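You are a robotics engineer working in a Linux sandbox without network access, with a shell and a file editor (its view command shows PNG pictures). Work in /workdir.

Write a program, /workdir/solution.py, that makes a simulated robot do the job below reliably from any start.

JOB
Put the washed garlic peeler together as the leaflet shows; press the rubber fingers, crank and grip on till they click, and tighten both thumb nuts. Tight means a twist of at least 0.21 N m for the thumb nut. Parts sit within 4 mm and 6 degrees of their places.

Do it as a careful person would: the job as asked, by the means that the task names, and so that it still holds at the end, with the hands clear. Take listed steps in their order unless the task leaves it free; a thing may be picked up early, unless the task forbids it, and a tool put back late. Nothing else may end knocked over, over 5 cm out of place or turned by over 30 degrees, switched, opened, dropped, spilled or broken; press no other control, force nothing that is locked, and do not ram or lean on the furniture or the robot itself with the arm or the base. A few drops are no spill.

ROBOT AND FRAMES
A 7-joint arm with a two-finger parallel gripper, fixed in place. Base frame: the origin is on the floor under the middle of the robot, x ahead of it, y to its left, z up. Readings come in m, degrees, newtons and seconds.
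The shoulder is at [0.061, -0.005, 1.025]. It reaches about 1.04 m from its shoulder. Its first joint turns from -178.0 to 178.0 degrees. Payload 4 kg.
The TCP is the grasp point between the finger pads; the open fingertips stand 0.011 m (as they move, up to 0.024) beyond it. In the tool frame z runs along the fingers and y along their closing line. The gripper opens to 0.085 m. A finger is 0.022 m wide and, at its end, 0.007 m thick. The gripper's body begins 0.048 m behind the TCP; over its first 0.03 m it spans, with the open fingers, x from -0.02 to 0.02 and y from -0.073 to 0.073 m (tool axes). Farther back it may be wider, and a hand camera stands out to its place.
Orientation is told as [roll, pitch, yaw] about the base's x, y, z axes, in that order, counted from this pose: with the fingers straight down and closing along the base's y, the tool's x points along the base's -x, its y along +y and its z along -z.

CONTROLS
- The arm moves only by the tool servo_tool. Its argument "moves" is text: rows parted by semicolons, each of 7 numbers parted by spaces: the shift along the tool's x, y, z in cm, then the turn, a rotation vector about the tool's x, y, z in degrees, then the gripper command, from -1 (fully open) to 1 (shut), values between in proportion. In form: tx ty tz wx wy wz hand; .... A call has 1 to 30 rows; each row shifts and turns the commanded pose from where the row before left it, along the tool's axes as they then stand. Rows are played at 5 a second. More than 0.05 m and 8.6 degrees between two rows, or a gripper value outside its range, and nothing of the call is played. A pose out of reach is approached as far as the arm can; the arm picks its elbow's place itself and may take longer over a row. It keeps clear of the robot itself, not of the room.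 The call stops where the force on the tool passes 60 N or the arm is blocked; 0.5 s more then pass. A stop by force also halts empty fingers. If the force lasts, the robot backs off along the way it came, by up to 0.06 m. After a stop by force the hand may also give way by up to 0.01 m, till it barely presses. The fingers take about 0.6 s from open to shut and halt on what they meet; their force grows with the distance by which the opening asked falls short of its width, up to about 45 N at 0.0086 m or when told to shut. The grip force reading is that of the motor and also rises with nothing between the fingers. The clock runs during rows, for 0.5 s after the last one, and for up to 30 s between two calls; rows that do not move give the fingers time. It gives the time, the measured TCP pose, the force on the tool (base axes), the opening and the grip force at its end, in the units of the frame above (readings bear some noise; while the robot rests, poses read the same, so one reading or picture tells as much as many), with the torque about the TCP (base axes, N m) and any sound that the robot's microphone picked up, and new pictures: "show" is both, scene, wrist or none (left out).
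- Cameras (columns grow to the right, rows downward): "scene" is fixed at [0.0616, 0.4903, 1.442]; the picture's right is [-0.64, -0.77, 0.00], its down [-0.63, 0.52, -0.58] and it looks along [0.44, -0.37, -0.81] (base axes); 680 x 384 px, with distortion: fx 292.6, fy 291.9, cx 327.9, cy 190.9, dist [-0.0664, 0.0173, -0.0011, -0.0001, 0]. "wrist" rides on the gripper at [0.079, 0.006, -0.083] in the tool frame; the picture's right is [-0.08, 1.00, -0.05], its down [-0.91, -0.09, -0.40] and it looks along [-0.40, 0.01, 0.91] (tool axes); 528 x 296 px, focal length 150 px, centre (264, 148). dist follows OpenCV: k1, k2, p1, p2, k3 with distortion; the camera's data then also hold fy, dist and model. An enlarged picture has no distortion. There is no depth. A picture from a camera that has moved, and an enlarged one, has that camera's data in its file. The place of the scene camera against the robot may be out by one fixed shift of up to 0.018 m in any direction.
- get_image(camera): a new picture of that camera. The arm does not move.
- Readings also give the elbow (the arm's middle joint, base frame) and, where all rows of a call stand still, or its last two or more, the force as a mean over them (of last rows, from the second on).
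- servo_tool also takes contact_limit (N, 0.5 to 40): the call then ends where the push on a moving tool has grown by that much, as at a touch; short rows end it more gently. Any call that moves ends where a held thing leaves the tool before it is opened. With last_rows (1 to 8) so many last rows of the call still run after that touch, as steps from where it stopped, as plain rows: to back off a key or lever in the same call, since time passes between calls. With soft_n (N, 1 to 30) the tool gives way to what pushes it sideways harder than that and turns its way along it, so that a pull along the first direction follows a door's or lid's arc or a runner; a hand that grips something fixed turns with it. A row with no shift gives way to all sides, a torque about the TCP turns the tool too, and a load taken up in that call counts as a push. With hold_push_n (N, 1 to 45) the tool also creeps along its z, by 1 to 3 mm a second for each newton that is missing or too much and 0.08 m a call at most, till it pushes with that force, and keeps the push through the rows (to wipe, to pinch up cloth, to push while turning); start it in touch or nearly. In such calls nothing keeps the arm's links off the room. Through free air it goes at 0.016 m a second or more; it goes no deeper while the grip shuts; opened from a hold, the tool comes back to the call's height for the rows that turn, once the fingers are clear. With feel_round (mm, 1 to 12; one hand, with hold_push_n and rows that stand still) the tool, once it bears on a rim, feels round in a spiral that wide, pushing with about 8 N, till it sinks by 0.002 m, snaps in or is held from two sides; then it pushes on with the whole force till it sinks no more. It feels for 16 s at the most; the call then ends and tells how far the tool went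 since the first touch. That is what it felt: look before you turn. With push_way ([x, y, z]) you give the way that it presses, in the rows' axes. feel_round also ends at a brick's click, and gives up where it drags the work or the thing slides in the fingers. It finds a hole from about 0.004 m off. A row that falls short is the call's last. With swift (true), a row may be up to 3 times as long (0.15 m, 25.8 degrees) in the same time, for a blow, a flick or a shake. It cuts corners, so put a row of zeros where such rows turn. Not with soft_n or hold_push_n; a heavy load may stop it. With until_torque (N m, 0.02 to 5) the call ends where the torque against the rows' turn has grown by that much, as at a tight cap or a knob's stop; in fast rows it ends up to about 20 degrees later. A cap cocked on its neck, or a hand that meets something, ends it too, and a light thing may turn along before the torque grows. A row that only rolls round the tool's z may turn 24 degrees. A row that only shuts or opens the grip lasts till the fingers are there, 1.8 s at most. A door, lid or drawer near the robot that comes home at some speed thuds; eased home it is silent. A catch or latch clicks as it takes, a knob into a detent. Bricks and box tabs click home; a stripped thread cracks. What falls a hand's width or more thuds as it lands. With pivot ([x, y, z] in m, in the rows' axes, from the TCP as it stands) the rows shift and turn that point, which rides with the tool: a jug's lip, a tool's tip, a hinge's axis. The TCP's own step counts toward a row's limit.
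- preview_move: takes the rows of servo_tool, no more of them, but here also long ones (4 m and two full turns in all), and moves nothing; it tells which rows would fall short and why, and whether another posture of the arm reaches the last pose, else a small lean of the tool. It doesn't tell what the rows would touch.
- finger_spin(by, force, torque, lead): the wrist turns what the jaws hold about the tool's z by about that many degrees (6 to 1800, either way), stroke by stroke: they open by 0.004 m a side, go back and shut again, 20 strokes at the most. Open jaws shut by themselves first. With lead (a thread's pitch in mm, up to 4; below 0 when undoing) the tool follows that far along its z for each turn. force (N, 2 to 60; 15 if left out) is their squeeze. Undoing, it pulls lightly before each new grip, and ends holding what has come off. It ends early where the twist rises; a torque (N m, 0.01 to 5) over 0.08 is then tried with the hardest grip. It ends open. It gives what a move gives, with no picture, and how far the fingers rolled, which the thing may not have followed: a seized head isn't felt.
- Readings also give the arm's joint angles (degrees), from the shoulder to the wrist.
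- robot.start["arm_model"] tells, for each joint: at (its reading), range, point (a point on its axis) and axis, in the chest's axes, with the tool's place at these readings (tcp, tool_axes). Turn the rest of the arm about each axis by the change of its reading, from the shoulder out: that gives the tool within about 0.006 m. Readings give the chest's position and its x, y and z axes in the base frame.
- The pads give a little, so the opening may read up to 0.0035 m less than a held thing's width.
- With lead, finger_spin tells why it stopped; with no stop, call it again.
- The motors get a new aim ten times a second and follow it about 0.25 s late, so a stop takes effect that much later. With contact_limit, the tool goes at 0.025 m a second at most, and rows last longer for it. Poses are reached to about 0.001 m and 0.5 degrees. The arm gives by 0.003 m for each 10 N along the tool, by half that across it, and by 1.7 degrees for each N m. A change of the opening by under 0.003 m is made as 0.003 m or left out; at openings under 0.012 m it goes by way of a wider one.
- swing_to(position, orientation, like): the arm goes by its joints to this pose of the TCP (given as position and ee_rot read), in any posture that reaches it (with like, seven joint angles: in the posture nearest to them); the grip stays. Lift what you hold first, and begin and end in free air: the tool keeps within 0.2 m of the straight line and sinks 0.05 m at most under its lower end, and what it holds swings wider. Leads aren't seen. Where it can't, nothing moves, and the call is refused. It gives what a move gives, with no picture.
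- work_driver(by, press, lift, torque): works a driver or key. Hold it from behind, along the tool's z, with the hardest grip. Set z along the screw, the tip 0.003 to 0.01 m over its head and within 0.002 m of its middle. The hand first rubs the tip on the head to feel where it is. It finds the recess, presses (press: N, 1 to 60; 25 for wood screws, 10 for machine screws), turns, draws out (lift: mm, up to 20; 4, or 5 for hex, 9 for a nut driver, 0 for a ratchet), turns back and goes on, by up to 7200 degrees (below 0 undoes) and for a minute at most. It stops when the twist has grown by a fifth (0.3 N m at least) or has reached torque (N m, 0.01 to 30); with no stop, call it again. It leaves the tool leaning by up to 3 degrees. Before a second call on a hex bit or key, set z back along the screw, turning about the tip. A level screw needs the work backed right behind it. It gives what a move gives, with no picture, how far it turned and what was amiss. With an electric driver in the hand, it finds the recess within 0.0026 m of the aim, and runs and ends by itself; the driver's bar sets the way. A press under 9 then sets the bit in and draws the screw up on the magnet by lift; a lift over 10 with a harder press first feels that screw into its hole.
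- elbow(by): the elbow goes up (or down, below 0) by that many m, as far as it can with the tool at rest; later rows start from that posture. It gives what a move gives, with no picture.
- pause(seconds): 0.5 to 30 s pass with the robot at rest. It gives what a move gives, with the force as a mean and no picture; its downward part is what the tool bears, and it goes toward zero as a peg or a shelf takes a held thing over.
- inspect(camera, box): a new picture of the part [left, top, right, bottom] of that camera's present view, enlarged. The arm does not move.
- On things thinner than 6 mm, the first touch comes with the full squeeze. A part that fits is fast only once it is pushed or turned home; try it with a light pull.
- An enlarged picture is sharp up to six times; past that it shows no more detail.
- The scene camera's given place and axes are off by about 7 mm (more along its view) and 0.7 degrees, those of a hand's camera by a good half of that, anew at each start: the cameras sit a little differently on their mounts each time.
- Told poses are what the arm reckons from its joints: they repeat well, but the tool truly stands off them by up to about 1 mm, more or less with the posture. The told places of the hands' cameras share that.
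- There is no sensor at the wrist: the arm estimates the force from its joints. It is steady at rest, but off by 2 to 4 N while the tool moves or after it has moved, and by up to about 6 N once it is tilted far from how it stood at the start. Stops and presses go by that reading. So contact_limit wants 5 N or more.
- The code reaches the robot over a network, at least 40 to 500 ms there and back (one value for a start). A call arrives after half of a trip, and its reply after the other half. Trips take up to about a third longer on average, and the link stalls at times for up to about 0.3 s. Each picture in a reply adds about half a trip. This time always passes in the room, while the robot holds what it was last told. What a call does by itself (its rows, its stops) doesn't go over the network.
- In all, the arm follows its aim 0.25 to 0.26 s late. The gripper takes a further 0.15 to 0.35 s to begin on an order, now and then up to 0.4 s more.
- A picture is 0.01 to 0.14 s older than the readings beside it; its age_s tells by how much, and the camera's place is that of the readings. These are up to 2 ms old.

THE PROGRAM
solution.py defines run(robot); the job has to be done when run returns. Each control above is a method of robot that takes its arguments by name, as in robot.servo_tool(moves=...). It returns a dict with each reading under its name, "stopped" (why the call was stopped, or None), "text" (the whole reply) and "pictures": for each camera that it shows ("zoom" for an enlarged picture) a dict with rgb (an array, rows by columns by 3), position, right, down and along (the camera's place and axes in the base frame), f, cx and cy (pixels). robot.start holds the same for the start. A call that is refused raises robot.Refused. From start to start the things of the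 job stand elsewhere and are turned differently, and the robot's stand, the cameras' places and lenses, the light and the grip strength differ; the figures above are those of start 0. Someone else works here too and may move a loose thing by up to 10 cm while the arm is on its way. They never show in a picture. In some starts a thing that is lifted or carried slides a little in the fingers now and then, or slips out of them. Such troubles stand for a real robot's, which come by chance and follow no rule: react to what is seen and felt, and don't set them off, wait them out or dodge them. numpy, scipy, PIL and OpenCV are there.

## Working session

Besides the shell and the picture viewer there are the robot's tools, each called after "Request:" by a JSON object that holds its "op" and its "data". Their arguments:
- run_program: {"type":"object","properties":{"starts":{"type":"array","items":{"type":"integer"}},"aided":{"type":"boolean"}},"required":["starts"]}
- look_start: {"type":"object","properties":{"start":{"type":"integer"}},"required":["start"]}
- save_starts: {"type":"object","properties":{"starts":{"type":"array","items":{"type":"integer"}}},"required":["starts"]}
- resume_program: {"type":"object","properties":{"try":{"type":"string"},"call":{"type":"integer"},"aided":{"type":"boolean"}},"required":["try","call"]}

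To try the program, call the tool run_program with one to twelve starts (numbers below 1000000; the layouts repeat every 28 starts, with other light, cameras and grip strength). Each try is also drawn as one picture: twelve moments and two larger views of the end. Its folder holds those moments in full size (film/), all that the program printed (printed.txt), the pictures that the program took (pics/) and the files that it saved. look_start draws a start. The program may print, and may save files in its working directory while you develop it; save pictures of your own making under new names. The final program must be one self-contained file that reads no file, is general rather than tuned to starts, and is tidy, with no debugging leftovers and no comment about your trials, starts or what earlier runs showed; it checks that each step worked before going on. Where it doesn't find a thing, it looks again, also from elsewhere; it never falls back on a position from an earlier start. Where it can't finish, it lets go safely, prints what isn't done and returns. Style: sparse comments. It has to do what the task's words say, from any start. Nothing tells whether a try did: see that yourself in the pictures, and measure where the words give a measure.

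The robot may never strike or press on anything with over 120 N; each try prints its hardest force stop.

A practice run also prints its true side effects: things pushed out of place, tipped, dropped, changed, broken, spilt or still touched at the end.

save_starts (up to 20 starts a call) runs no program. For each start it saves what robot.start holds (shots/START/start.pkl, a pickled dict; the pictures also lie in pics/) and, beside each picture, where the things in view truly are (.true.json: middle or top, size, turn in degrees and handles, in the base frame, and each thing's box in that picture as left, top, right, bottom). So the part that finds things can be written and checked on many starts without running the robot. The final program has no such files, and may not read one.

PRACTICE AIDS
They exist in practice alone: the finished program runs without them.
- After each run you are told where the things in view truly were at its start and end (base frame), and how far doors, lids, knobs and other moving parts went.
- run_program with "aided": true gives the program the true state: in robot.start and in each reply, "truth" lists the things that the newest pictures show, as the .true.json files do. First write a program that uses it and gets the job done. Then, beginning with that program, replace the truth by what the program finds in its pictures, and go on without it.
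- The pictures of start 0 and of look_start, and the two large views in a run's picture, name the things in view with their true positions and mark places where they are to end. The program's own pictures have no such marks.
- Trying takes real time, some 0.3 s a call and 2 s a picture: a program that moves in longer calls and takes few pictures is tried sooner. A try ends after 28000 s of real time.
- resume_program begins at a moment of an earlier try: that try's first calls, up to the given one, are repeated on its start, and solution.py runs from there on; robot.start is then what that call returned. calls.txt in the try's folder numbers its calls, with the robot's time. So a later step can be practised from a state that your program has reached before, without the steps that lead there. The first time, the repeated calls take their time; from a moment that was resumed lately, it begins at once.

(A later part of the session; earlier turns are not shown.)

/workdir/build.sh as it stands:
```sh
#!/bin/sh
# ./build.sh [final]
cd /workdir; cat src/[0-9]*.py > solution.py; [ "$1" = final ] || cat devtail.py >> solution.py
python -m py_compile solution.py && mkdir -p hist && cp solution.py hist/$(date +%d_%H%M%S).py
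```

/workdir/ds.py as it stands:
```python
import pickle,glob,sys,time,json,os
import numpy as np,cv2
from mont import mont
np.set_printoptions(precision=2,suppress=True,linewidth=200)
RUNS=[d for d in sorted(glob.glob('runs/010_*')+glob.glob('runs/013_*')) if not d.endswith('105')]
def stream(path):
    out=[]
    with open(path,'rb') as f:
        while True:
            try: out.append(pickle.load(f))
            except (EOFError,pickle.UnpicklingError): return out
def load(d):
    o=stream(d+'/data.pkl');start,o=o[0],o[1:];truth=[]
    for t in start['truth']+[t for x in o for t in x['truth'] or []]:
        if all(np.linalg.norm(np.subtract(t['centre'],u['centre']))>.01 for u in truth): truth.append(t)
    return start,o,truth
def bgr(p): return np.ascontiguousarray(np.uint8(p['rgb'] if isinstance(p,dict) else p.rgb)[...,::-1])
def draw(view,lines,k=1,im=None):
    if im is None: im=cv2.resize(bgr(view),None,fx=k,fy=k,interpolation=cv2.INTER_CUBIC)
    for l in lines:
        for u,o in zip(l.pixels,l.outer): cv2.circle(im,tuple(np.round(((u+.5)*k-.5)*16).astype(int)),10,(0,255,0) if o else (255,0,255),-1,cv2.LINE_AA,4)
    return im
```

```bash
cd /workdir && cat src/30_view* src/55_find* devtail.py
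```

```text
# ---------------------------------------------------------------- pictures

def tones_of(rgb):
    return cv2.transform(rgb, np.array([[1 / 3, 1 / 3, 1 / 3, 15], [1.5, -1.5, 0, 0], [-0.6, -0.6, 1.2, 0]]))


def hues_of(rgb):
    return np.log(rgb + 8) @ np.float32([[1 / 3, 1, -0.5], [1 / 3, -1, -0.5], [1 / 3, 0, 1]])


def edge_field(tones, floor):
    """Per pixel, the edge's direction as a doubled angle; its length nears 1 on a plain edge."""
    dy, dx = np.gradient(tones, axis=(0, 1)) / tones[..., :1]
    xx, yy, xy = (np.einsum("ijk,ijk->ij", a, b) for a, b in [(dx, dx), (dy, dy), (dx, dy)])
    floor = max(4 * np.median((xx + yy)[::4, ::4]), floor ** 2)
    return np.dstack([xx - yy, 2 * xy]) / (xx + yy + np.float32(floor))[..., None]


class View:
    """A picture with its camera."""

    def __init__(self, picture, mount_error=None):
        axes = np.c_[picture["right"], picture["down"], picture["along"]]
        self.told = Pose(np.array(picture["position"], float), Rotation.from_matrix(axes).as_matrix())
        self.camera = self.told @ mount_error if mount_error else self.told
        self.rgb = cv2.GaussianBlur(np.float32(picture["rgb"]), (0, 0), 0.7)
        self.tones = tones_of(self.rgb)
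        self.f, self.centre = picture["f"], np.array([picture["cx"], picture["cy"]]) - 0.5
        self.size = np.array(self.rgb.shape[1::-1])
        self.tool, self.width, self.hand, self.fields = None, None, [], {}

    def edge_field(self, blur):
        if blur not in self.fields:
            self.fields[blur] = edge_field(cv2.GaussianBlur(self.tones, (0, 0), blur), 0.02 / blur)
        return self.fields[blur]

    def project(self, points, camera=None):
        q = (camera or self.camera).inv @ points
        return self.centre + self.f * q[..., :2] / np.maximum(q[..., 2:], 1e-4)

    def rays(self, pixels):
        q = (np.asarray(pixels) - self.centre) / self.f
        return np.concatenate([q, np.ones_like(q[..., :1])], -1) @ self.camera.R.T

    def on_plane(self, pixels, z):
        rays = self.rays(pixels)
        return self.camera.p + rays * ((z - self.camera.p[2]) / np.minimum(rays[..., 2:], -1e-3))

    def shows(self, pixels, margin=3):
        return np.all((pixels >= margin) & (pixels < self.size - 1 - margin), -1)

    def sees(self, points, things=()):
        """Which points are in the picture, and hidden neither by the hand nor by one of the things."""
        seen, ways = self.shows(self.project(points)), unit(self.camera.p - points)
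        for thing in [*things, *self.hand]:
            near = norm(cross(thing.middle - points, ways)) < np.hypot(thing.kind.radius, thing.kind.height / 2)
            for solid in thing.kind.solids if near.any() and not thing.kind.clear else ():
                near &= seen
                seen[near] = ~solid.crossings(thing.pose.inv @ points[near], ways[near] @ thing.pose.R)[0]
        return seen

    def pixel_size(self, point):
        return max((self.camera.inv @ point)[2], 0.03) / self.f

    def from_above(self, corner, cell, shape):
        """The picture laid flat on a level grid, and where it covers that grid."""
        lens = np.array([[self.f, 0, self.centre[0]], [0, self.f, self.centre[1]], Z])
        warp = lens @ self.camera.R.T @ np.c_[X * cell, Y * cell, corner - self.camera.p]
        flags = cv2.INTER_LINEAR | cv2.WARP_INVERSE_MAP
        inner = np.pad(np.ones(self.size[::-1] - 4, np.float32), 2)
        return (cv2.warpPerspective(self.rgb, warp, shape[::-1], flags=flags, borderMode=cv2.BORDER_REPLICATE),
                cv2.warpPerspective(inner, warp, shape[::-1], flags=flags))

    def sample(self, image, pixels):
        pixels = np.asarray(pixels, np.float32)
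        return cv2.remap(image, pixels[..., 0], pixels[..., 1], cv2.INTER_LINEAR, borderMode=cv2.BORDER_REPLICATE)


@dataclass
class Contour:
    """The visible edges of a shape: points in its own frame, their pixels and outward normals."""
    points: np.ndarray
    pixels: np.ndarray
    normals: np.ndarray
    outer: np.ndarray

    def __getitem__(self, keep):
        return Contour(self.points[keep], self.pixels[keep], self.normals[keep], self.outer[keep])

    def __len__(self):
        return len(self.points)

    def lonely(self, gap=3.5):
        """Which points have no second edge running close beside them."""
        pairs = cKDTree(self.pixels).query_pairs(gap + 0.5, output_type="ndarray")
        (a, b), (m, n) = self.pixels[pairs.T], self.normals[pairs.T]
        across = abs(np.sum((a - b) * m, 1))
        beside = (across > 0.8) & (norm(a - b) ** 2 - across ** 2 < 4) & (abs(np.sum(m * n, 1)) > 0.9)
        return ~np.isin(np.arange(len(self)), pairs[beside])


def contour(view, solids, pose, blockers=(), spacing=3.0):
    eye = pose.inv @ view.camera.p
    step = spacing * view.pixel_size(pose.p)
    points, tangents, normals, rim = (
        np.concatenate(c) for c in zip(*(e for s in solids for e in s.edges(eye, step))))
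    pixels = view.project(pose @ points)
    lifted = points + normals * 0.12 * MM
    seen, ways = view.shows(pixels), unit(eye - lifted)
    for solid in solids:
        ahead, behind = solid.crossings(lifted, ways)
        seen &= ~ahead
        rim &= ~behind & ~ahead
    if blockers is not None:
        seen[seen] = view.sees(pose @ (lifted + ways * 0.5 * MM)[seen], blockers)
    along = unit(view.project(pose @ (points + tangents * 1e-5)) - pixels)
    across = np.c_[along[:, 1], -along[:, 0]]
    across[np.sum(across * (view.project(pose @ lifted) - pixels), 1) < 0] *= -1
    return Contour(points, pixels, across, rim)[seen]


def outline(view, things, blockers=()):
    """The plain edges of some things, with their points in the base frame."""
    parts = []
    for thing in things:
        others = [other for other in [*things, *blockers] if other is not thing]
        line = contour(view, thing.kind.solids, thing.pose, others)
        parts.append((thing.pose @ line.points, line.pixels, line.normals, line.outer))
    line = Contour(*map(np.concatenate, zip(*parts)))
    return line[line.outer | line.lonely()]


def agreement(view, line, shifts, blur):
    """How well the picture's edges run along the contour, for each shift of it and each point."""
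    nx, ny = line.normals.T
    field = view.sample(view.edge_field(blur), line.pixels + shifts[:, None])
    return field[..., 0] * (nx * nx - ny * ny) + field[..., 1] * 2 * nx * ny


def best_shift(view, line, reach):
    stride = 1 + int(reach / 14)
    steps = np.arange(-(reach // stride), reach // stride + 1) * stride
    shifts = np.dstack(np.meshgrid(steps, steps)).reshape(-1, 2)
    scores = agreement(view, line[::1 + len(line) // 160], shifts, 0.4 + 0.6 * stride).mean(1)
    best = np.argmax(scores - 0.03 * norm(shifts) / reach)
    return shifts[best], scores[best]


def find_edges(view, line, reach):
    """For each contour point: how far out along its normal the likeliest edge lies, and how plain it is."""
    t = np.arange(-reach - 1.5, reach + 1.75, 0.5)
    side = np.c_[-line.normals[:, 1], line.normals[:, 0]][:, None]
    grid = line.pixels[:, None] + line.normals[:, None] * t[:, None]
    tones = sum(view.sample(view.tones, grid + side * k) for k in (-1.3, 0, 1.3)) / 3
    slope = norm(ndimage.gaussian_filter1d(tones, 1.2, axis=1, order=1, mode="nearest"))
    slope *= 2 / tones[..., 0].mean(1, keepdims=True)
    left, mid, right, t = slope[:, 2:-4], slope[:, 3:-3], slope[:, 4:-2], t[3:-3]
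    worth = np.where((mid >= left) & (mid > right), np.sqrt(mid), 0) * np.exp(-(t / reach) ** 2)
    rows, best = np.arange(len(mid)), worth.argmax(1)
    left, mid, right = left[rows, best], mid[rows, best], right[rows, best]
    offset = t[best] + 0.25 * np.clip((right - left) / np.maximum(2 * mid - left - right, 1e-9), -1, 1)
    return offset, np.clip((mid - 0.012) / 0.04, 0, 1) * (worth[rows, best] > 0)


def solve(misses, x, weights, width, prior):
    """A few robust Gauss-Newton steps; prior holds the weights that keep x near zero."""
    x = np.array(x, float)
    miss = misses(x)
    slopes = np.stack([(misses(x + e * 1e-3) - miss) / 1e-3 for e in np.eye(len(x))], 1)
    step = np.zeros_like(x)
    for _ in range(5):
        w = weights / (1 + ((miss + slopes @ step) / width) ** 2) ** 2
        step = -np.linalg.solve(slopes.T @ (slopes * w[:, None]) + np.diag(prior), slopes.T @ (w * miss) + prior * x)
    return x + step


def fit(views, things, frame, play, slide=0.0, blockers=()):
    """The motion that lays the edges of the things, as one body, on those in the pictures.

    play: by how many mm and degrees they are likely to be off, along and about the frame's axes."""
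    def motion_of(x):
        return frame @ Pose(x[:3] * MM, turn(x[3:])) @ frame.inv

    def misses(x):
        change = motion_of(x) @ motion.inv
        return np.concatenate([np.sum(line.normals * (view.project(change @ line.points) - found), 1)
                               for view, line, found, _ in seen])

    x = np.zeros(6)
    for stage, reach in enumerate([6, 4, 3, 2, 2] if slide else [3, 2]):
        seen, motion = [], motion_of(x)
        for view in views:
            size = view.pixel_size(frame.p)
            line = outline(view, [thing.carried(motion) for thing in things], blockers)
            if len(line) < 8:
                continue
            if stage == 0 and slide > 2 * size:
                line.pixels += best_shift(view, line, int(slide / size))[0]
            offset, weight = find_edges(view, line, np.clip(4 * MM / size, 2, reach))
            weight *= np.where(line.outer, 1, 0.5) * min(1, 150 / len(line))
            seen.append((view, line, line.pixels + line.normals * offset[:, None], weight))
        if seen:
            x = solve(misses, x, np.concatenate([s[-1] for s in seen]), reach / 2, 1 / (np.square(play) + 1e-6))
    return motion_of(x)


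# ---------------------------------------------------------------- finding things

CELL = 2 * MM


def correlate(image, kernel):
    return cv2.filter2D(image, -1, np.float32(kernel), borderType=cv2.BORDER_CONSTANT)


def plainness(view, line, size):
    blur = 0.5 if size > 0.9 * MM else 1.0 if size > 0.35 * MM else 1.6
    return agreement(view, line, np.zeros((1, 2)), blur)[0] if len(line) else np.zeros(0)


def peg_turn(view, rotor, fingers, blockers):
    """By how much the rotor has turned, give or take a sixth of a turn."""
    pegs = replace(rotor, kind=replace(rotor.kind, solids=rotor.kind.solids[1:]))
    size = view.pixel_size(rotor.pose.p)

    def support(angle):
        line = outline(view, [thing.carried(about(rotor.pose.p, angle)) for thing in [pegs, *fingers]], blockers)
        return plainness(view, line, size).sum() / (len(line) + 20)

    rough = max(range(-30, 30, 3), key=support)
    return max(rough + np.arange(0, 360, 60), key=lambda angle: support(angle) - 0.02 * (angle != rough))


@cache
def stencils(kind, tip):
    """How the resting part looks from above: its outline's height and, by yaw, its edges and its fill."""
    points = kind.resting(turn(Y * tip)) @ np.concatenate([s.surface(0.7 * MM) for s in kind.solids])
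    half = 2 * int(norm(points[:, :2]).max() / CELL) + 14
    tops = np.zeros((2 * half + 1,) * 2, np.float32)
    np.maximum.at(tops, tuple(np.round(points[:, 1::-1] / MM).astype(int).T + half), points[:, 2] + 1e-6)
    shape = ndimage.binary_closing(tops > 0)
    result = []
    for yaw in spread(0, 180, min(24, 0.6 / kind.radius)) if tip or kind.period >= 180 else [0]:
        turned = cv2.warpAffine(np.float32(shape), cv2.getRotationMatrix2D((half, half), -yaw, 1), shape.shape)
        fill = cv2.GaussianBlur(turned, (0, 0), 1.2)[::2, ::2]
        dy, dx = np.gradient(fill)
        edge = np.hypot(dx, dy) + 1e-9
        around = ndimage.binary_dilation(fill > 0.5, iterations=5) & (fill < 0.02)
        result.append((yaw, (dx * dx - dy * dy) / edge / edge.sum(), 2 * dx * dy / edge / edge.sum(),
                       fill / fill.sum() - around / around.sum()))
    return np.median(tops[shape ^ ndimage.binary_erosion(shape)]), result


class Finder:
    """Finds and judges parts by their edges, and by their colour in the light that falls on the table."""

    def __init__(self, views, base):
        ring = base.p + level(np.arange(0, 360, 3.0)) * np.array([0.13, 0.15, 0.17])[:, None, None]
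        rgb = [view.sample(view.rgb, view.project(ring))[view.shows(view.project(ring))] for view in views]
        self.cast = np.median(hues_of(np.concatenate(rgb)), 0) - WOOD[0]

    def likeness(self, hues, colour):
        mean, stray = np.float32(colour)
        mean += self.cast * (1 if colour is WOOD else np.array([0.5, 0.7, 0.25]))
        off = (hues - mean) / stray
        return 1 / (1 + (np.einsum("...k,...k", off, off) / 5) ** 2)

    def rate(self, views, thing, blockers=(), on_table=False):
        """From 0 to 1, how plainly the pictures show the thing where it is said to be; None if they can't."""
        points = thing.points[::1 + len(thing.kind.points) // 150]
        scores, weights = [], []
        for view in views:
            seen = view.sees(points, blockers)
            line = outline(view, [thing], blockers) if seen.any() else []
            if len(line) < 8:
                continue
            size = view.pixel_size(thing.middle)
            score = max(0, np.average(plainness(view, line, size), weights=0.4 + line.outer))
            inside = hues_of(view.sample(view.rgb, view.project(points[seen])[None]))
            score *= min(1, 0.3 + 0.3 * thing.kind.clear + self.likeness(inside, thing.kind.colour).mean())
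            if on_table and line.outer.any():
                outside = view.sample(view.rgb, (line.pixels + line.normals * 9 * MM / size)[None, line.outer])
                score *= min(1, 0.4 + 1.5 * self.likeness(hues_of(outside), WOOD).mean())
            scores.append(score)
            weights.append(seen.mean() ** 2 / size)
        return np.average(scores, weights=weights) if scores else None

    def candidates(self, views, kinds, low, high, z, blockers=(), every_way=False, on_table=True):
        """The likeliest places of such parts on a level surface, best first."""
        cells = grid(low, high, CELL, z)
        masks = [np.kron(view.sees(cells[::4, ::4].reshape(-1, 3) + Z * 0.01, blockers).reshape(cells[::4, ::4].shape[:2]),
                         np.ones((4, 4), np.float32))[:len(cells), :cells.shape[1]] for view in views]
        found = []
        for kind, tip in [(k, t) for k in kinds for t in k.tips[:None if every_way else 1]]:
            height, shapes = stencils(kind, tip)
            layers, weight = np.zeros((*cells.shape[:2], 4), np.float32), np.full(cells.shape[:2], 0.5, np.float32)
            for view, mask in zip(views, masks):
                rgb, shown = view.from_above(cells[0, 0] + Z * height, CELL, mask.shape)
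                hues = hues_of(rgb)
                layers += (mask * shown)[..., None] * np.dstack([
                    edge_field(tones_of(rgb), 0.035), self.likeness(hues, kind.colour), self.likeness(hues, WOOD)])
                weight += mask * shown
            *layers, wood = (layers / weight[..., None]).transpose(2, 0, 1)
            best, yaws = np.full_like(wood, -1), np.zeros_like(wood)
            for yaw, *kernels in shapes:
                score = sum(correlate(layer, kernel) for layer, kernel in zip(layers, kernels))
                yaws[score > best] = yaw
                best = np.maximum(best, score)
            if on_table:
                best *= np.minimum(1, 4 * cv2.blur(wood, (len(shapes[0][1]) + 10,) * 2))
            for _ in range(kind.count + 2):
                peak = np.unravel_index(best.argmax(), best.shape)
                thing = Thing(kind, upright(cells[peak], yaws[peak]) @ kind.resting(turn(Y * tip)))
                cv2.circle(best, tuple(map(int, peak[::-1])), int(kind.radius / CELL) // 2 + 6, -1, -1)
                found.append(self.settle(views, thing, blockers, on_table=on_table))
        return sorted(found, key=lambda thing: -thing.score)

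    def settle(self, views, thing, blockers=(), slide=0.0, on_table=True):
        """Fits a resting thing to the pictures, both ways round if it has two ends."""
        views = [view for view in views if view.shows(view.project(thing.middle), -20)]
        play = [10, 10, 0.3, 0, 0.5 * thing.lying, 15 * bool(thing.lying or thing.kind.period)]

        def fitted(start, slide):
            frame = upright(start.middle, heading(start.pose.axis))
            result = start.carried(fit(views, [start], frame, play, slide, blockers))
            return replace(result, score=self.rate(views, result, blockers, on_table) or 0)

        thing = fitted(thing, slide)
        if thing.lying or thing.kind.period == 360:
            return max(thing, fitted(thing.turned(180), min(slide, 4 * MM)), key=lambda t: t.score)
        return thing

    def leaflet(self, views, shoulder, bearing, table):
        """The leaning board: paper within its edges and table beside them."""
        lean = Pose(np.zeros(3), turn(X * 60))
        hues = [hues_of(view.rgb) for view in views]
        papers = [self.likeness(h, PAPER) - self.likeness(h, WOOD) for h in hues]
        run = np.linspace(0.04, 0.96, 8)[:, None]
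        edge = lean @ np.r_[(run - 0.5) * X, run * Y * 0.4 - X / 2, run * Y * 0.4 + X / 2]
        out = lean @ np.repeat([-Y, -X, X], len(run), 0)

        def scores(guesses, gap):
            x, y, yaw, width = guesses.T[..., None, None]
            total, count = 0, 30
            local = np.concatenate([edge * width - out * gap, edge * width + out * gap], 1)
            along, back = level(yaw[..., 0]), level(yaw[..., 0] + 90)
            points = x * X + y * Y + local[..., :1] * along + local[..., 1:2] * back + (local[..., 2:] + table) * Z
            for view, paper in zip(views, papers):
                pixels = view.project(points)
                inner, outer = np.split(view.sample(paper, pixels), 2, 1)
                shown = np.logical_and(*np.split(view.shows(pixels), 2, 1))
                total, count = total + ((inner - outer) * shown).sum(1), count + shown.sum(1)
            return total / count

        r, a, yaw = (v.ravel() for v in np.meshgrid(np.arange(0.45, 1.0, 0.025), bearing + np.arange(-50, 50, 2.5),
                                                    np.arange(-60, 61, 8)))
        guesses = np.c_[(shoulder + level(a) * r[:, None])[:, :2], a + yaw - 90, np.full_like(r, 0.42)]
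        chance = np.random.default_rng(0)
        for gap in 0.025, 0.02, 0.014, 0.01, 0.007, 0.005, 0.004:
            best = guesses[np.argsort(-scores(guesses, gap))[:20]]
            guesses = np.repeat(best, 60, 0) + chance.normal(size=(1200, 4)) * [0.5, 0.5, 130, 0.5] * gap
            guesses[:, 3] = np.clip(guesses[:, 3], 0.36, 0.48)
        x, y, yaw, width = best[0]
        return Thing(leaflet_kind(width), upright([x, y, table], yaw) @ lean, scores(best[:1], 0.006)[0])


def overlap(a, b):
    return norm((a.middle - b.middle)[:2]) < 0.7 * max(a.kind.radius, b.kind.radius, 20 * MM)




# ---- development only
import sys as _sys, pickle as _pickle, time as _time, traceback as _tb
np.set_printoptions(precision=1, suppress=True, linewidth=220)
_S = dict(t=0, n=0, pic=0, log=None, hook=None)
def _log(*a): print('%4d %6.1f p%03d' % (_S['n'], _S['t'], _S['pic']), *a, file=_S['log'], flush=True)
def _d(a, b): return '%s %s' % ((a.p - b.p) / MM, turn_of(a.R @ b.R.T))
def _th(t): return '%s%s tilt%.0f s%.2f' % (t.kind.name, (t.middle / MM).round().astype(int), t.pose.tilt, t.score)
class _Rec:
    def __init__(s, robot):
        s.r, s.start, s.Refused, s.f = robot, robot.start, robot.Refused, open('rec.pkl', 'wb'); _pickle.dump(robot.start, s.f)
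    def __getattr__(s, name):
        def call(**k):
            try: r = getattr(s.r, name)(**k)
            except s.Refused as e:
                _pickle.dump((name, k, str(e)), s.f); _log('REFUSED', name, str(e)[:200]); raise
            q = dict(r); q['pictures'] = {c: dict(p, rgb=cv2.imencode('.png', p['rgb'])[1]) for c, p in (r.get('pictures') or {}).items()}
            _pickle.dump((name, k, q), s.f); s.f.flush(); _note(name, k, r)
            return r
        return call
def _note(name, k, r):
    _S['t'] = r.get('time', _S['t']); _S['n'] += 1; _S['pic'] += bool(r.get('pictures'))
    if r.get('stopped') or r.get('heard') or 'out of reach' in r['text'] or name in ('finger_spin', 'swing_to') or 'feel_round' in k:
        _log('   >', name, {a: b for a, b in k.items() if a not in ('moves', 'push_way')}, 'z%.1f' % (r['position'][2] / MM), 'F', r['force'], 'w%.1f' % (r['grip_width'] / MM),
             ' | '.join(l.replace('the force on the tool changed by as much as was asked','touch').split('; the commanded')[0][:170] for l in r['text'].split('\n') if not l.startswith(('time', 'position', 'ee_rot', 'force', 'mean force', 'wrist_t', 'grip_w', 'grasp_f', 'joint angles', 'elbow', 'chest', 'truth', 'joints allow'))))
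_W = {
    'calibrate': lambda L, r: 'E %s %s base %s %.1f scale %.4f q %.2f' % (r[0].p / MM, turn_of(r[0].R), r[1].p / MM, r[1].yaw, r[2] / MM, r[3]),
    'Bench.take_stock': lambda L, r: ', '.join(_th(t) for t in L['self'].loose + L['self'].boards) + ' MISSING %s' % [k.name for k in L['self'].missing()],
    'Finder.candidates': lambda L, r: len(L['kinds']) < 6 and ', '.join(_th(t) for t in r[:5]),
    'Bench.examine': lambda L, r: _th(L['thing']),
    'Bench.search': lambda L, r: 'missing %s' % [k.name for k in L['self'].missing()],
    'Planner.grasp': lambda L, r: r and 'cost %.1f att %s w%.0f r%.2f' % (L['best'], L['self'].arm.attitude(r.tool).round(), r.width / MM, norm((r.tool.p - L['self'].arm.shoulder)[:2])),
    'Job.fetch': lambda L, r: '%s moved %s yaw %.1f, tool err %s width %.1f/%.1f j %s' % (L['name'], (L['thing'].middle - L['before'].middle) / MM, L['motion'].yaw, _d(L['arm'].pose.moved(-Z * .02), L['tool']), L['arm'].width / MM, L['grasp'].width / MM, np.round(L['arm'].joints).astype(int)),
    'Job.check_hold': lambda L, r: '%s change %s score %.2f w %.1f' % (L['name'], _d(L['bench'].held.pose, _S['held'].pose), L['thing'].score, L['arm'].width / MM),
    'Job.set_down': lambda L, r: '%s att %s err %s' % (_th(r), L['arm'].attitude(L['tool']).round(), np.round(L['arm'].joints).astype(int)),
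    'Job.sight': lambda L, r: '%s shift %s moved %s yaw %.1f score %.2f' % (L['seat'].parent, L['shift'][:2] / MM, (L['motion'] @ L['entry'] - L['entry']) / MM, L['motion'].yaw, L['score']),
    'Job.install': lambda L, r: None,
    'Job.lower': lambda L, r: L['self'].bench.held and 'err %s F %s' % (_d(L['self'].arm.pose, L['tool']), L['self'].arm.force),
    'Job.insert': lambda L, r: '%s short %.1f att %s cpu %.0f ======' % (L['seat'].name, L['short'] / MM, L['arm'].attitude(L['tool']).round(), _time.process_time()),
    'Job.confirm': lambda L, r: '%s score %.2f' % (_d(L['found'].pose, L['thing'].pose), L['score']),
    'Job.press': lambda L, r: '%s way %s now %s F %s' % (r, L['way'] / MM, _d(L['arm'].pose, L['start']), L['arm'].force),
    'Job.measure_nut': lambda L, r: 'gap %.2f nut %s tilt %.1f lid dz %.1f' % (r / MM, L['bench'].built[0].pose.inv @ L['nut'].pose.p / L['bench'].scale, L['found'].pose.tilt, (L['lid'].pose.p[2] - L['bench'].part('lid').pose.p[2]) / MM),
}
def _watch():
    M = _sys.monitoring; M.use_tool_id(3, 'dev'); names = {}
    for n in _W:
        c = eval(n).__code__; names[c] = n; M.set_local_events(3, c, M.events.PY_RETURN | M.events.PY_START)
    def start(c, o):
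        if names[c] == 'Job.install' and _S.get('live'): _save(_sys._getframe(1).f_locals['self'])
        if names[c] == 'Job.check_hold': _S['held'] = _sys._getframe(1).f_locals['self'].bench.held
    def ret(c, o, r):
        L = _sys._getframe(1).f_locals
        try:
            s = _W[names[c]](L, r)
            if s: _log(names[c].split('.')[-1], s)
        except Exception as e: _log(names[c], 'log error', repr(e))
        if _S['hook']: _S['hook'](names[c], L, r)
    M.register_callback(3, M.events.PY_RETURN, ret); M.register_callback(3, M.events.PY_START, start)
    def init(s, m): Exception.__init__(s, m); _log('TROUBLE', m); _S['hook'] and _S['hook']('Trouble', _sys._getframe(1).f_locals, m)
    Trouble.__init__ = init
def _save(job):
    b = job.bench; pack = lambda ts: [(t.kind.name, t.pose.p, t.pose.R, t.kind.points[:, 0].max() * 2) for t in ts]
    if not b.held:
        with open('states.pkl', 'ab') as f:
            _pickle.dump(dict(n=_S['n'], p=job.arm.pose.p, loose=pack(b.loose), built=pack(b.built), boards=pack(b.boards), table=b.table, scale=b.scale,
                              error=(b.eyes.error.p, b.eyes.error.R), mount=(b.eyes.mount.p, b.eyes.mount.R), cast=b.finder.cast, known=b.known_table, left=len(job.to_do)), f)
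def _stream(path):
    with open(path, 'rb') as f:
        while True:
            try: yield _pickle.load(f)
            except Exception: return
def _resume(robot):
    """Restores the program's state saved at the start of an install() in an earlier run."""
    import glob
    d, st = min(((f[:-11], s) for f in glob.glob('/workdir/runs/*/states.pkl') for s in _stream(f)), key=lambda x: norm(x[1]['p'] - robot.start['position']))
    _log('RESUME', d, st['n'], norm(st['p'] - robot.start['position'])); _S['n'] = st['n']
    first = next(_stream(d + '/rec.pkl')); now = robot.start
    robot.start = dict(first, **{k: v for k, v in now.items() if k not in ('pictures', 'arm_model')})
    def bearings(b):
        b.table, b.scale, b.known_table = st['table'], st['scale'], st['known']; b.kinds = make_kinds(b.scale)
        b.eyes.error, b.eyes.mount = Pose(*st['error']), Pose(*st['mount']); b.finder = Finder.__new__(Finder); b.finder.cast = st['cast']; b.arm.opening = b.arm.width
        for k in 'loose', 'built', 'boards': setattr(b, k, [Thing(b.kinds.get(n) or leaflet_kind(w), Pose(p, R)) for n, p, R, w in st[k]])
    Bench.get_bearings = bearings; del STEPS[:-st['left']]
_run = run
def run(robot):
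    _S['log'] = open('log.txt', 'w'); _S['live'] = True; _watch(); robot = _Rec(robot)
    try:
        if robot.start['time'] > 1 and 'experiment' in globals(): return experiment(robot)
        if robot.start['time'] > 1: _resume(robot)
        _run(robot)
    except Exception: _log(_tb.format_exc()); print(_tb.format_exc()[-600:])
    _log('END')
```

```bash
cd /workdir && cat exp5.py && ls runs | tail -22
```

```text
def experiment(robot):
    rec = [c for c in _stream('/workdir/runs/016_start143/rec.pkl') if isinstance(c, dict) or not isinstance(c[2], str)]
    n0 = min(range(1, len(rec)), key=lambda n: abs(rec[n][2].get('time', 0) - robot.start['time']))
    for n in range(n0 + 1, 282):
        name, k, _ = rec[n]
        if name == 'inspect': continue
        r = getattr(robot.r, name)(**k); _S['n'] = n; p = np.array(r['position'])
        if norm(p[:2] - [.518, .358]) < .06:
            t = robot.r.get_image(camera='wrist')['truth']
            _log(p / MM, r['force'], 'w%.1f' % (r['grip_width'] / MM), r.get('heard') or '', ' '.join('%s%d:%d/%d' % (u['name'][1], round(heading(np.array(u['centre']) - [.518, .358, 0]) / 60) % 6, u['centre'][2] * 1000, u['tilt']) for u in t if (u['name'] == 'rotor' or 'finger' in u['name']) and norm(np.array(u['centre'][:2]) - [.518, .358]) < .06))
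014_start4
014_start6
014_start9
015_start0
015_start4
016_start141
016_start142
016_start143
016_start145
016_start146
016_start147
016_start148
016_start149
016_start150
016_start151
016_start152
016_start153
017_start0
018_start0
019_start143
020_start143
021_start143
```

```bash
cd /workdir && cat rc.py sp.py; sed -n '/finger/,$p' runs/016_start143/log.txt | cut -c1-200 | sed -n '20,75p'
```

```text
# rc.py RUN a-b [t]  readings of calls
from ds import *
d=glob.glob('runs/'+sys.argv[1])[0];rec=[c for c in stream(d+'/rec.pkl') if isinstance(c,dict) or not isinstance(c[2],str)]
for span in sys.argv[2].split(','):
  a,b=map(int,span.split('-')) if '-' in span else (int(span),)*2
  for n in range(a,b+1):
    name,k,r=rec[n]
    if isinstance(r,str): print(n,name,'REFUSED',r);continue
    if name in('inspect','get_image'): print(n,name);continue
    rows=np.array([[float(v) for v in x.split()] for x in k['moves'].split(';')]) if 'moves' in k else np.zeros((1,7))
    print(n,name[:5],'%.1f'%r['time'],len(rows),'d',(rows[:,:3].sum(0)*10).round(1),'p',(np.array(r['position'])*1000).round(1),'F',r['force'],'T',r['wrist_torque'],'w%.1f'%(r['grip_width']*1000),'g%.0f'%r['grasp_force'],r.get('heard') or '',(r['stopped'] or '')[:400 if len(sys.argv)>3 else 50])
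# sp.py RUN cols scale call...   montage of the pictures taken at (or last before) these calls (numbers as in log.txt)
from ds import *
d=glob.glob('runs/'+sys.argv[1])[0];rec=[c for c in stream(d+'/rec.pkl') if isinstance(c,dict) or not isinstance(c[2],str)]
P={n:list(r[2]['pictures'].values())[0]['rgb'] for n,r in enumerate(rec) if n and isinstance(r[2],dict) and r[2]['pictures']}
out=[]
for a in sys.argv[4:]:
    if '-' in a: x,y=map(int,a.split('-'));out+=[n for n in P if x<=n<=y]
    else: out.append(max(n for n in P if n<=int(a)))
ims=[]
for n in out:
    im=np.ascontiguousarray(cv2.imdecode(P[n],1)[...,::-1]);cv2.putText(im,str(n),(4,30),0,1,(0,255,255),2);ims.append(im)
mont(ims,int(sys.argv[2]),float(sys.argv[3]),label=False)
  66   99.6 p032 grasp cost 0.5 att [ -5. -14.   0. -18.] w11 r0.69
  68  101.4 p033 examine rotor[726 183 783] tilt0 s0.89
  72  107.4 p034 check_hold rotor change [0.1 0.1 0.4] [-0.   0.  -0.2] score 0.89 w 11.2
  73  108.8 p034 fetch rotor moved [-0.2  0.5 -0.3] yaw 1.7, tool err [-0.7  0.3 -0.1] [ 0.1  0.1 -0. ] width 11.2/11.3 j [ 16  53  -2  66   8  47 -23]
  75  112.3 p035 sight base shift [-120.  -80.] moved [ 0.2  0.2 -0. ] yaw 0.1 score 0.84
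  77  114.9 p036 check_hold rotor change [ 0.  -0.1  0. ] [-0.1  0.   0.5] score 0.84 w 11.2
  79  118.8 p036 lower err [-0.5  0.1  1.3] [-0.  -0.2 -0.1] F [-1.   0.2  2.1]
  82  121.4 p037 confirm [-0.1 -0.1  0. ] [-0.  0.  0.] score 0.86
  82  121.4 p037 insert rotor short -0.2 att [ -9. -12.   0. -38.] cpu 9 ======
  84  123.6 p038 grasp cost 5.1 att [-12.  28.   0.  23.] w15 r0.43
  86  126.7 p039 examine finger[424 199 741] tilt90 s0.92
  90  131.4 p040 check_hold finger change [ 0.  0. -0.] [0. 0. 0.] score 0.00 w 13.6
  91  132.8 p040 fetch finger moved [0.5 0.9 0.3] yaw 1.5, tool err [ 0.1 -0.   0.6] [ 0.2 -0.  -0. ] width 13.6/15.0 j [ 26  57 -18  78  22  78   3]
  93  137.9 p041 check_hold finger change [ 1.  -0.1  0.1] [0.  0.1 0. ] score 0.90 w 13.6
  97  143.8 p041 set_down finger[512  94 747] tilt0 s0.90 att [ 57. -20.   0.  71.] err [-58  74 -55 105  -8  34 113]
  97  143.8 p041 grasp cost 2.3 att [ 0.  0.  0. 48.] w15 r0.46
  99  147.5 p042 examine finger[513  94 748] tilt0 s0.97
 103  152.3 p043 check_hold finger change [-0.5  0.1  0. ] [ 0.  -0.5  0. ] score 0.84 w 12.8
 104  153.7 p043 fetch finger moved [0.4 0.1 0.3] yaw -0.0, tool err [-0.2 -0.3  0.2] [-0.  -0.2  0.2] width 12.8/15.0 j [  8  40  -6 103   6  37  43]
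 106  157.5 p044 sight rotor shift [-40.   0.] moved [-1.3  4.7 -0. ] yaw 8.2 score 0.85
 108  159.6 p045 check_hold finger change [-0.1 -0.1  0. ] [ 0.  -0.3  0. ] score 0.82 w 12.8
 110  163.1 p045 lower err [0.6 0.4 0.5] [ 0.   0.3 -0. ] F [-1.4 -0.3  2.8]
 117  170.7 p045    > servo_tool {} z803.0 F [-8.8, -2.6, 28.5] w14.4 heard: snap
 118  172.4 p045 press True way [ -0.1  -2.5 -21. ] now [ 0.5  0.7 -2. ] [ 0.  -0.7  0. ] F [-1.5 -0.6  0.9]
 121  174.8 p046 confirm [0.7 0.4 0. ] [ 0. -0. -0.] score 0.97
 121  174.8 p046 insert finger short -1.0 att [ -0.  -1.   0. -33.] cpu 11 ======
 123  177.6 p047 grasp cost 4.2 att [-24. -30.   0. 141.] w15 r0.43
 125  183.5 p048 examine finger[468 167 741] tilt90 s0.95
 129  188.3 p049 check_hold finger change [ 0.2  0.1 -0. ] [ 0.  -0.2  0. ] score 0.45 w 13.6
 130  189.7 p049 fetch finger moved [-1.4  0.8  0. ] yaw 0.2, tool err [-0.2  0.5  0.3] [-0.2 -0.  -0.1] width 13.6/15.0 j [ 92  66  70 135  63 -27  47]
 132  193.9 p050 check_hold finger change [0. 0. 0.] [ 0.  -0.1  0. ] score 0.81 w 13.6
 136  199.8 p050 set_down finger[452 214 747] tilt0 s0.81 att [ 50. -15.   0.  74.] err [ 21  58  41 109 102 -90 -12]
 136  199.8 p050 grasp cost 2.5 att [ 0.  0.  0. 46.] w15 r0.45
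 137  204.9 p050 REFUSED swing_to it found no way there; nothing moved
 138  206.4 p050 REFUSED swing_to it found no way there; nothing moved
 140  232.7 p050    > swing_to {'position': [0.5342369104468152, 0.25826217835730303, 1.0933505383840294], 'orientation': [0, 0, -151.4279637337561], 'like': [28.572036266243877, 25, 0, 65, 0, 90, 0]}
 142  235.2 p051 examine finger[452 214 748] tilt0 s0.97
 146  240.0 p052 check_hold finger change [-0.4 -0.   0.1] [ 0. -1.  0.] score 0.76 w 13.2
 147  241.4 p052 fetch finger moved [-0.   0.2  0.3] yaw -0.0, tool err [0.9 0.6 0. ] [ 0.1 -0.3  0.2] width 13.2/15.0 j [ 22  39 -10 106  11  36  36]
 149  244.2 p053 sight rotor shift [-40.   0.] moved [-0.1  0.3 -0. ] yaw 0.3 score 0.85
 151  246.4 p054 check_hold finger change [-0.1  0.   0. ] [-0.  -0.1 -0. ] score 0.78 w 13.2
 153  250.0 p054 lower err [0.4 0.2 1.3] [-0.1  0.  -0. ] F [-1.3  1.8  3.2]
 158  255.5 p054    > servo_tool {} z803.9 F [-2.5, -2.2, 18.7] w14.4 heard: snap
 159  257.0 p054 press True way [ -1.1  -0.  -15. ] now [ 1.7  0.1 -2.2] [ 0.3 -0.1 -0. ] F [-0.4  1.7  2.2]
 162  259.5 p055 confirm [ 1.8 -1.   0. ] [ 0. -0. -0.] score 0.96
 162  259.5 p055 insert finger short -0.2 att [ 1. -1.  0. 41.] cpu 13 ======
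 164  262.7 p056 grasp cost 5.4 att [-26.  27.   0.  44.] w15 r0.35
 166  266.0 p057 examine finger[373 142 741] tilt90 s0.94
 170  271.0 p058 check_hold finger change [ 0.  0. -0.] [0. 0. 0.] score 0.00 w 13.6
 171  272.4 p058 fetch finger moved [0.7 2.3 0.2] yaw -0.8, tool err [0.5 0.3 0.8] [ 0.1  0.1 -0.1] width 13.6/15.0 j [37 53 -6 93 22 72 13]
 173  276.4 p059 check_hold finger change [1.5 0.1 0.3] [-0.   0.7  0. ] score 0.94 w 13.6
 175  279.4 p059    > servo_tool {'contact_limit': 6} z766.3 F [0.6, 3.0, -0.2] w13.6 stopped in row 5: touch
 177  282.0 p059 set_down finger[422 154 747] tilt0 s0.94 att [51. -9.  0. 80.] err [-48  66 -53 110  -1  39 110]
 177  282.0 p059 grasp cost 3.0 att [  0.   0.   0. -68.] w15 r0.39
 179  288.3 p060 examine finger[423 153 748] tilt0 s0.98
 183  293.0 p061 check_hold finger change [-0.3  0.1  0.1] [ 0.  -0.8  0. ] score 0.91 w 13.6
```

```bash
cd /workdir && sed -i 's/^    n0 = min(range.*$/    n0 = 190/' exp5.py && ./build.sh && cat exp5.py >> solution.py && python rc.py 016_start143 186-204
```

```text
186 servo 302.1 1 d [ 0.  -0.1  0.1] p [526.1 360.2 928.6] F [-0.9, 0.2, 0.3] T [0.08, -0.37, 0.02] w13.6 g31  
187 inspect
188 servo 304.2 4 d [ 37.6   1.7 101.6] p [497.4 386.2 826.4] F [-1.6, -0.8, -0.1] T [0.29, -0.31, 0.19] w13.6 g30  
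189 inspect
190 servo 305.4 1 d [ 0.1 -0.1  8.7] p [497.4 387.  818.1] F [-0.2, 0.0, -0.9] T [0.07, -0.13, 0.16] w13.6 g31  
191 servo 307.7 8 d [-0.2 -0.2 12.9] p [497.3 387.1 806.5] F [-2.3, 0.6, 2.5] T [-0.22, -0.53, 0.16] w14.9 g31  
192 servo 308.8 2 d [-0. -0.  3.] p [498.  387.8 806.1] F [-2.4, -0.2, 6.1] T [-0.23, -0.47, 0.2] w14.9 g31  
193 servo 309.8 2 d [-0.  -0.7  3. ] p [498.  387.7 805.8] F [-1.6, 0.3, 8.3] T [-0.18, -0.49, 0.19] w14.9 g31  
194 servo 310.9 2 d [ 0.  -0.7  3. ] p [498.5 388.  805.3] F [-1.4, -0.1, 12.2] T [-0.18, -0.44, 0.15] w14.9 g31  
195 servo 312.0 2 d [ 0.2 -1.1  3. ] p [498.9 388.2 805.1] F [-1.3, -0.4, 16.2] T [-0.16, -0.45, 0.16] w14.9 g31  
196 servo 313.3 3 d [ 0.3 -1.4  3. ] p [498.8 388.2 804.7] F [-0.2, 0.4, 19.4] T [-0.17, -0.5, 0.11] w14.9 g31  
197 servo 314.6 3 d [ 0.2 -1.3  3. ] p [498.4 388.  804.7] F [0.0, 0.9, 22.0] T [-0.16, -0.56, 0.17] w14.9 g31  
198 servo 315.7 2 d [ 0.1 -1.1  3. ] p [498.  387.7 804.2] F [-0.3, 1.1, 25.6] T [-0.19, -0.55, 0.15] w14.9 g30  
199 servo 316.8 2 d [ 0.  -0.7  3. ] p [497.9 388.2 803.3] F [-1.3, 1.4, 30.1] T [-0.21, -0.52, 0.23] w15.2 g31 snap 
200 servo 318.6 6 d [ -0.5   8.3 -21.6] p [498.2 388.4 803.7] F [-2.3, 0.1, 2.3] T [0.13, -0.5, 0.09] w14.9 g31  
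201 servo 319.9 1 d [0. 0. 0.] p [497.6 388.2 802.9] F [-2.6, 0.5, 1.4] T [0.08, -0.55, 0.06] w22.8 g0  
202 servo 321.2 3 d [  0.7   0.1 -40.3] p [497.7 388.8 843.5] F [-1.2, 0.1, 0.6] T [-0.01, -0.22, -0.04] w22.8 g0  
203 inspect
204 servo 324.8 13 d [ 186.4 -187.   -99.1] p [250.1 518.  942.9] F [-0.7, 0.0, 0.3] T [0.0, -0.33, -0.03] w28.8 g0  
```

Request:
{"op": "resume_program", "data": {"try": "016_start143", "call": 190, "aided": true}}

```text
start 143: the program ran to its end; ended at 429 s after 114 calls; force stops 0; side effects: the hand isn't clear of peeler rotor; picture: runs/022_start143/film.png
truly, at the start (base frame, m): peeler base middle [0.518, 0.358, 0.788], turned -30.0 degrees; skin pan middle [0.365, 0.515, 0.744], turned -63.0 degrees; thrust collar middle [0.108, 0.403, 0.74], turned -98.0 degrees; rotor middle [0.726, 0.182, 0.784], turned -53.0 degrees; peeler drum middle [0.326, 0.35, 0.769], turned 77.0 degrees; peeler lid middle [0.621, -0.026, 0.745], turned 125.0 degrees; brass bush middle [0.589, 0.43, 0.742], turned -51.0 degrees; feed stopper middle [0.535, 0.173, 0.745], turned 50.0 degrees; rubber finger middle [0.337, 0.155, 0.741], turned 150.0 degrees; rubber finger middle [0.162, 0.453, 0.741], turned 143.0 degrees; rubber finger middle [0.373, 0.141, 0.741], turned 159.0 degrees; rubber finger middle [0.252, 0.519, 0.741], turned -156.0 degrees; rubber finger middle [0.469, 0.166, 0.741], turned -105.0 degrees; rubber finger middle [0.424, 0.199, 0.741], turned 145.0 degrees; thumb nut middle [0.367, 0.266, 0.74], turned 61.0 degrees; thumb nut middle [0.382, 0.725, 0.74], turned 155.0 degrees
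truly, at the end (base frame, m): peeler base middle [0.518, 0.358, 0.788], turned -30.0 degrees; skin pan middle [0.519, 0.359, 0.757], turned 177.0 degrees; rotor middle [0.519, 0.358, 0.819], turned -59.0 degrees; peeler drum middle [0.326, 0.35, 0.769], turned 77.0 degrees; peeler lid middle [0.621, -0.026, 0.745], turned 125.0 degrees; brass bush middle [0.589, 0.43, 0.742], turned -51.0 degrees; feed stopper middle [0.535, 0.173, 0.745], turned 50.0 degrees; rubber finger middle [0.501, 0.327, 0.789], turned 0.0 degrees; rubber finger middle [0.162, 0.453, 0.741], turned 143.0 degrees; rubber finger middle [0.5, 0.389, 0.789], turned 17.0 degrees; rubber finger middle [0.483, 0.358, 0.787], turned -106.0 degrees; rubber finger middle [0.536, 0.39, 0.787], turned -172.0 degrees; rubber finger middle [0.554, 0.359, 0.787], turned 104.0 degrees; thumb nut middle [0.367, 0.266, 0.74], turned 61.0 degrees; thumb nut middle [0.382, 0.725, 0.74], turned 155.0 degrees; crank grip middle [0.921, 0.2, 0.746], turned 39.0 degrees
```

```bash
cd /workdir && cut -c1-160 runs/022_start143/log.txt | sed 's/ *0.0 p000//'
```

```text
 191 [497.9 386.9 805.8] [-0.2, 0.3, 3.2] w14.9  o2:820/4 u2:787/1 u1:787/4
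 192 [498.1 387.  805.2] [-1.0, -0.2, 7.3] w14.9  o2:820/4 u2:787/1 u1:786/4 u0:789/4
 193 [498.2 387.1 804.8] [-1.0, 0.3, 9.8] w14.9  o2:820/4 u2:786/1 u1:786/4 u0:789/4
 194 [498.5 387.8 804.4] [-0.9, 0.0, 13.7] w14.9  o2:820/5 u2:786/1 u1:786/5 u0:789/5
 195 [498.8 388.  804.1] [-1.0, -0.2, 17.8] w14.9  o2:820/5 u2:786/1 u1:786/5 u0:789/5
 196 [498.6 387.8 803.9] [0.5, 0.7, 19.8] w14.9  o2:820/5 u2:785/1 u1:786/5 u0:789/5
 197 [498.4 387.2 803.7] [0.8, 1.0, 23.7] w14.9  o2:820/5 u2:785/1 u1:786/5 u0:789/5
 198 [498.3 387.1 803.6] [-0.1, -0.1, 28.3] w14.9  o2:820/6 u2:785/1 u1:786/6 u0:790/6
 199 [498.4 387.2 803.5] [-0.5, -0.5, 32.5] w14.9  o2:820/6 u2:785/2 u1:786/6 u0:790/6
 200 [498.9 388.2 805. ] [-0.2, -0.2, 6.4] w14.9  o2:820/4 u2:787/0 u1:786/4 u0:789/4
 201 [498.6 387.9 805.1] [-1.2, 0.5, 0.5] w22.4  o0:819/0 u2:789/0 u1:787/0 u0:787/0
 202 [497.9 388.1 842.4] [-1.5, 1.1, -2.3] w22.4  o0:819/0 u2:789/0 u1:787/0 u0:787/0
 226 [521.4 344.1 927.2] [-0.5, 0.5, -0.5] w13.6  o0:819/0 u2:789/0 u5:908/1 u1:787/0 u0:787/0
 228 [482.8 356.3 826.8] [-0.5, -0.1, -1.1] w14.9  o0:819/0 u2:789/0 u3:808/1 u1:787/0
 230 [482.4 355.5 817.1] [-2.0, 0.5, 0.2] w14.9  o0:819/0 u2:789/0 u3:798/1 u1:787/0
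 231 [482.2 355.9 805.9] [-1.2, 0.1, 5.1] w14.9  o3:820/4 u2:788/4 u3:787/0 u1:789/4
 232 [482.5 356.6 805.4] [-2.3, 0.3, 8.5] w14.9  o3:820/4 u2:788/4 u3:786/0 u1:789/4
 233 [482.4 356.9 804.9] [-2.1, 0.6, 12.7] w14.9  o3:820/5 u2:787/5 u3:786/1 u1:789/5
 234 [482.2 356.7 804.4] [-3.3, 0.5, 15.8] w14.9  o3:820/5 u2:787/5 u3:785/1 u1:789/5
 235 [482.2 357.2 804.2] [-4.6, -0.4, 20.9] w14.9  o3:820/5 u2:787/5 u3:785/1 u1:789/5
 236 [482.5 357.7 804.1] [-5.2, -0.2, 25.4] w14.9  o3:820/6 u2:787/6 u3:785/1 u1:789/6
 237 [481.9 358.  803.6] [-6.9, 1.5, 30.6] w14.9 snap o3:820/6 u2:787/6 u3:784/5 u1:789/6
 238 [481.6 358.  803.1] [-5.5, 2.5, 34.1] w14.9  o3:820/6 u2:787/6 u3:784/5 u1:790/6
 239 [481.8 358.3 803.8] [0.3, 3.2, 4.5] w14.9  o3:820/5 u2:787/5 u3:785/5 u1:789/5
 240 [482.1 357.1 802.3] [-0.8, 0.9, 1.7] w22.4  o0:819/0 u2:789/0 u3:787/0 u1:787/0
 241 [482.1 357.  843.4] [-0.8, -0.3, -1.2] w22.4  o0:819/0 u2:789/0 u3:787/0 u1:787/0
 265 [509.4 365.9 932.7] [-1.9, 0.1, 0.3] w13.2  o0:819/0 u2:914/1 u2:789/0 u3:787/0 u1:787/0 u0:787/0
 266 [509.2 365.4 927.7] [-0.9, -0.4, -0.7] w13.2  o0:819/0 u2:909/1 u2:789/0 u3:787/0 u1:787/0 u0:787/0
 268 [500.1 327.8 827.4] [-3.2, 1.4, 0.1] w13.2  o0:819/0 u4:808/1 u3:787/0 u1:787/0 u0:787/0
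 270 [499.9 327.8 818.3] [-0.1, 0.5, -1.1] w13.2  o0:819/0 u4:799/1 u2:789/0 u3:787/0 u1:787/0 u0:787/0
 271 [500.7 327.8 806.4] [0.1, 1.8, 3.5] w14.9  o4:820/3 u4:787/1 u2:789/3 u3:786/3 u1:789/3 u0:789/3
 272 [500.9 328.1 805.6] [0.0, 1.6, 5.5] w14.9  o4:820/5 u4:787/1 u2:790/5 u3:786/5 u1:791/5 u0:790/5
 273 [501.1 328.3 805.2] [-1.2, 0.4, 9.4] w14.9  o4:820/5 u4:786/1 u2:790/5 u3:786/5 u1:791/5 u0:789/5
 274 [501.3 328.2 804.6] [-0.9, -0.2, 13.9] w14.9  o4:820/5 u4:786/1 u2:790/5 u3:786/5 u1:791/5 u0:789/5
 275 [501.4 328.3 804.3] [-1.7, -1.6, 17.3] w14.9  o4:820/5 u4:785/1 u2:791/5 u3:786/5 u1:791/5 u0:789/5
 276 [501.4 328.4 804.1] [-3.3, -1.9, 22.3] w14.9  o4:820/6 u4:785/1 u2:791/6 u3:786/6 u1:791/6 u0:790/6
 277 [501.6 328.2 803.9] [-4.1, -4.2, 26.9] w14.9  o4:820/6 u4:785/0 u2:791/6 u3:786/6 u1:791/6 u0:790/6
 278 [501.7 328.1 803.5] [-3.9, -5.5, 31.5] w14.9  o4:820/6 u4:785/1 u2:791/6 u3:786/6 u1:791/6 u0:790/6
 279 [501.4 327.9 805. ] [-1.1, 1.1, 2.3] w14.4  o4:820/4 u4:786/0 u2:790/4 u3:786/4 u1:791/4 u0:789/4
 280 [500.9 327.4 802.9] [-2.6, -0.1, -0.9] w22.4  o0:819/0 u4:789/0 u2:789/0 u3:787/0 u1:787/0 u0:787/0
 281 [500.9 327.1 843.1] [-0.7, 0.0, -2.2] w22.4  o0:819/0 u4:789/0 u2:789/0 u3:787/0 u1:787/0 u0:787/0
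```

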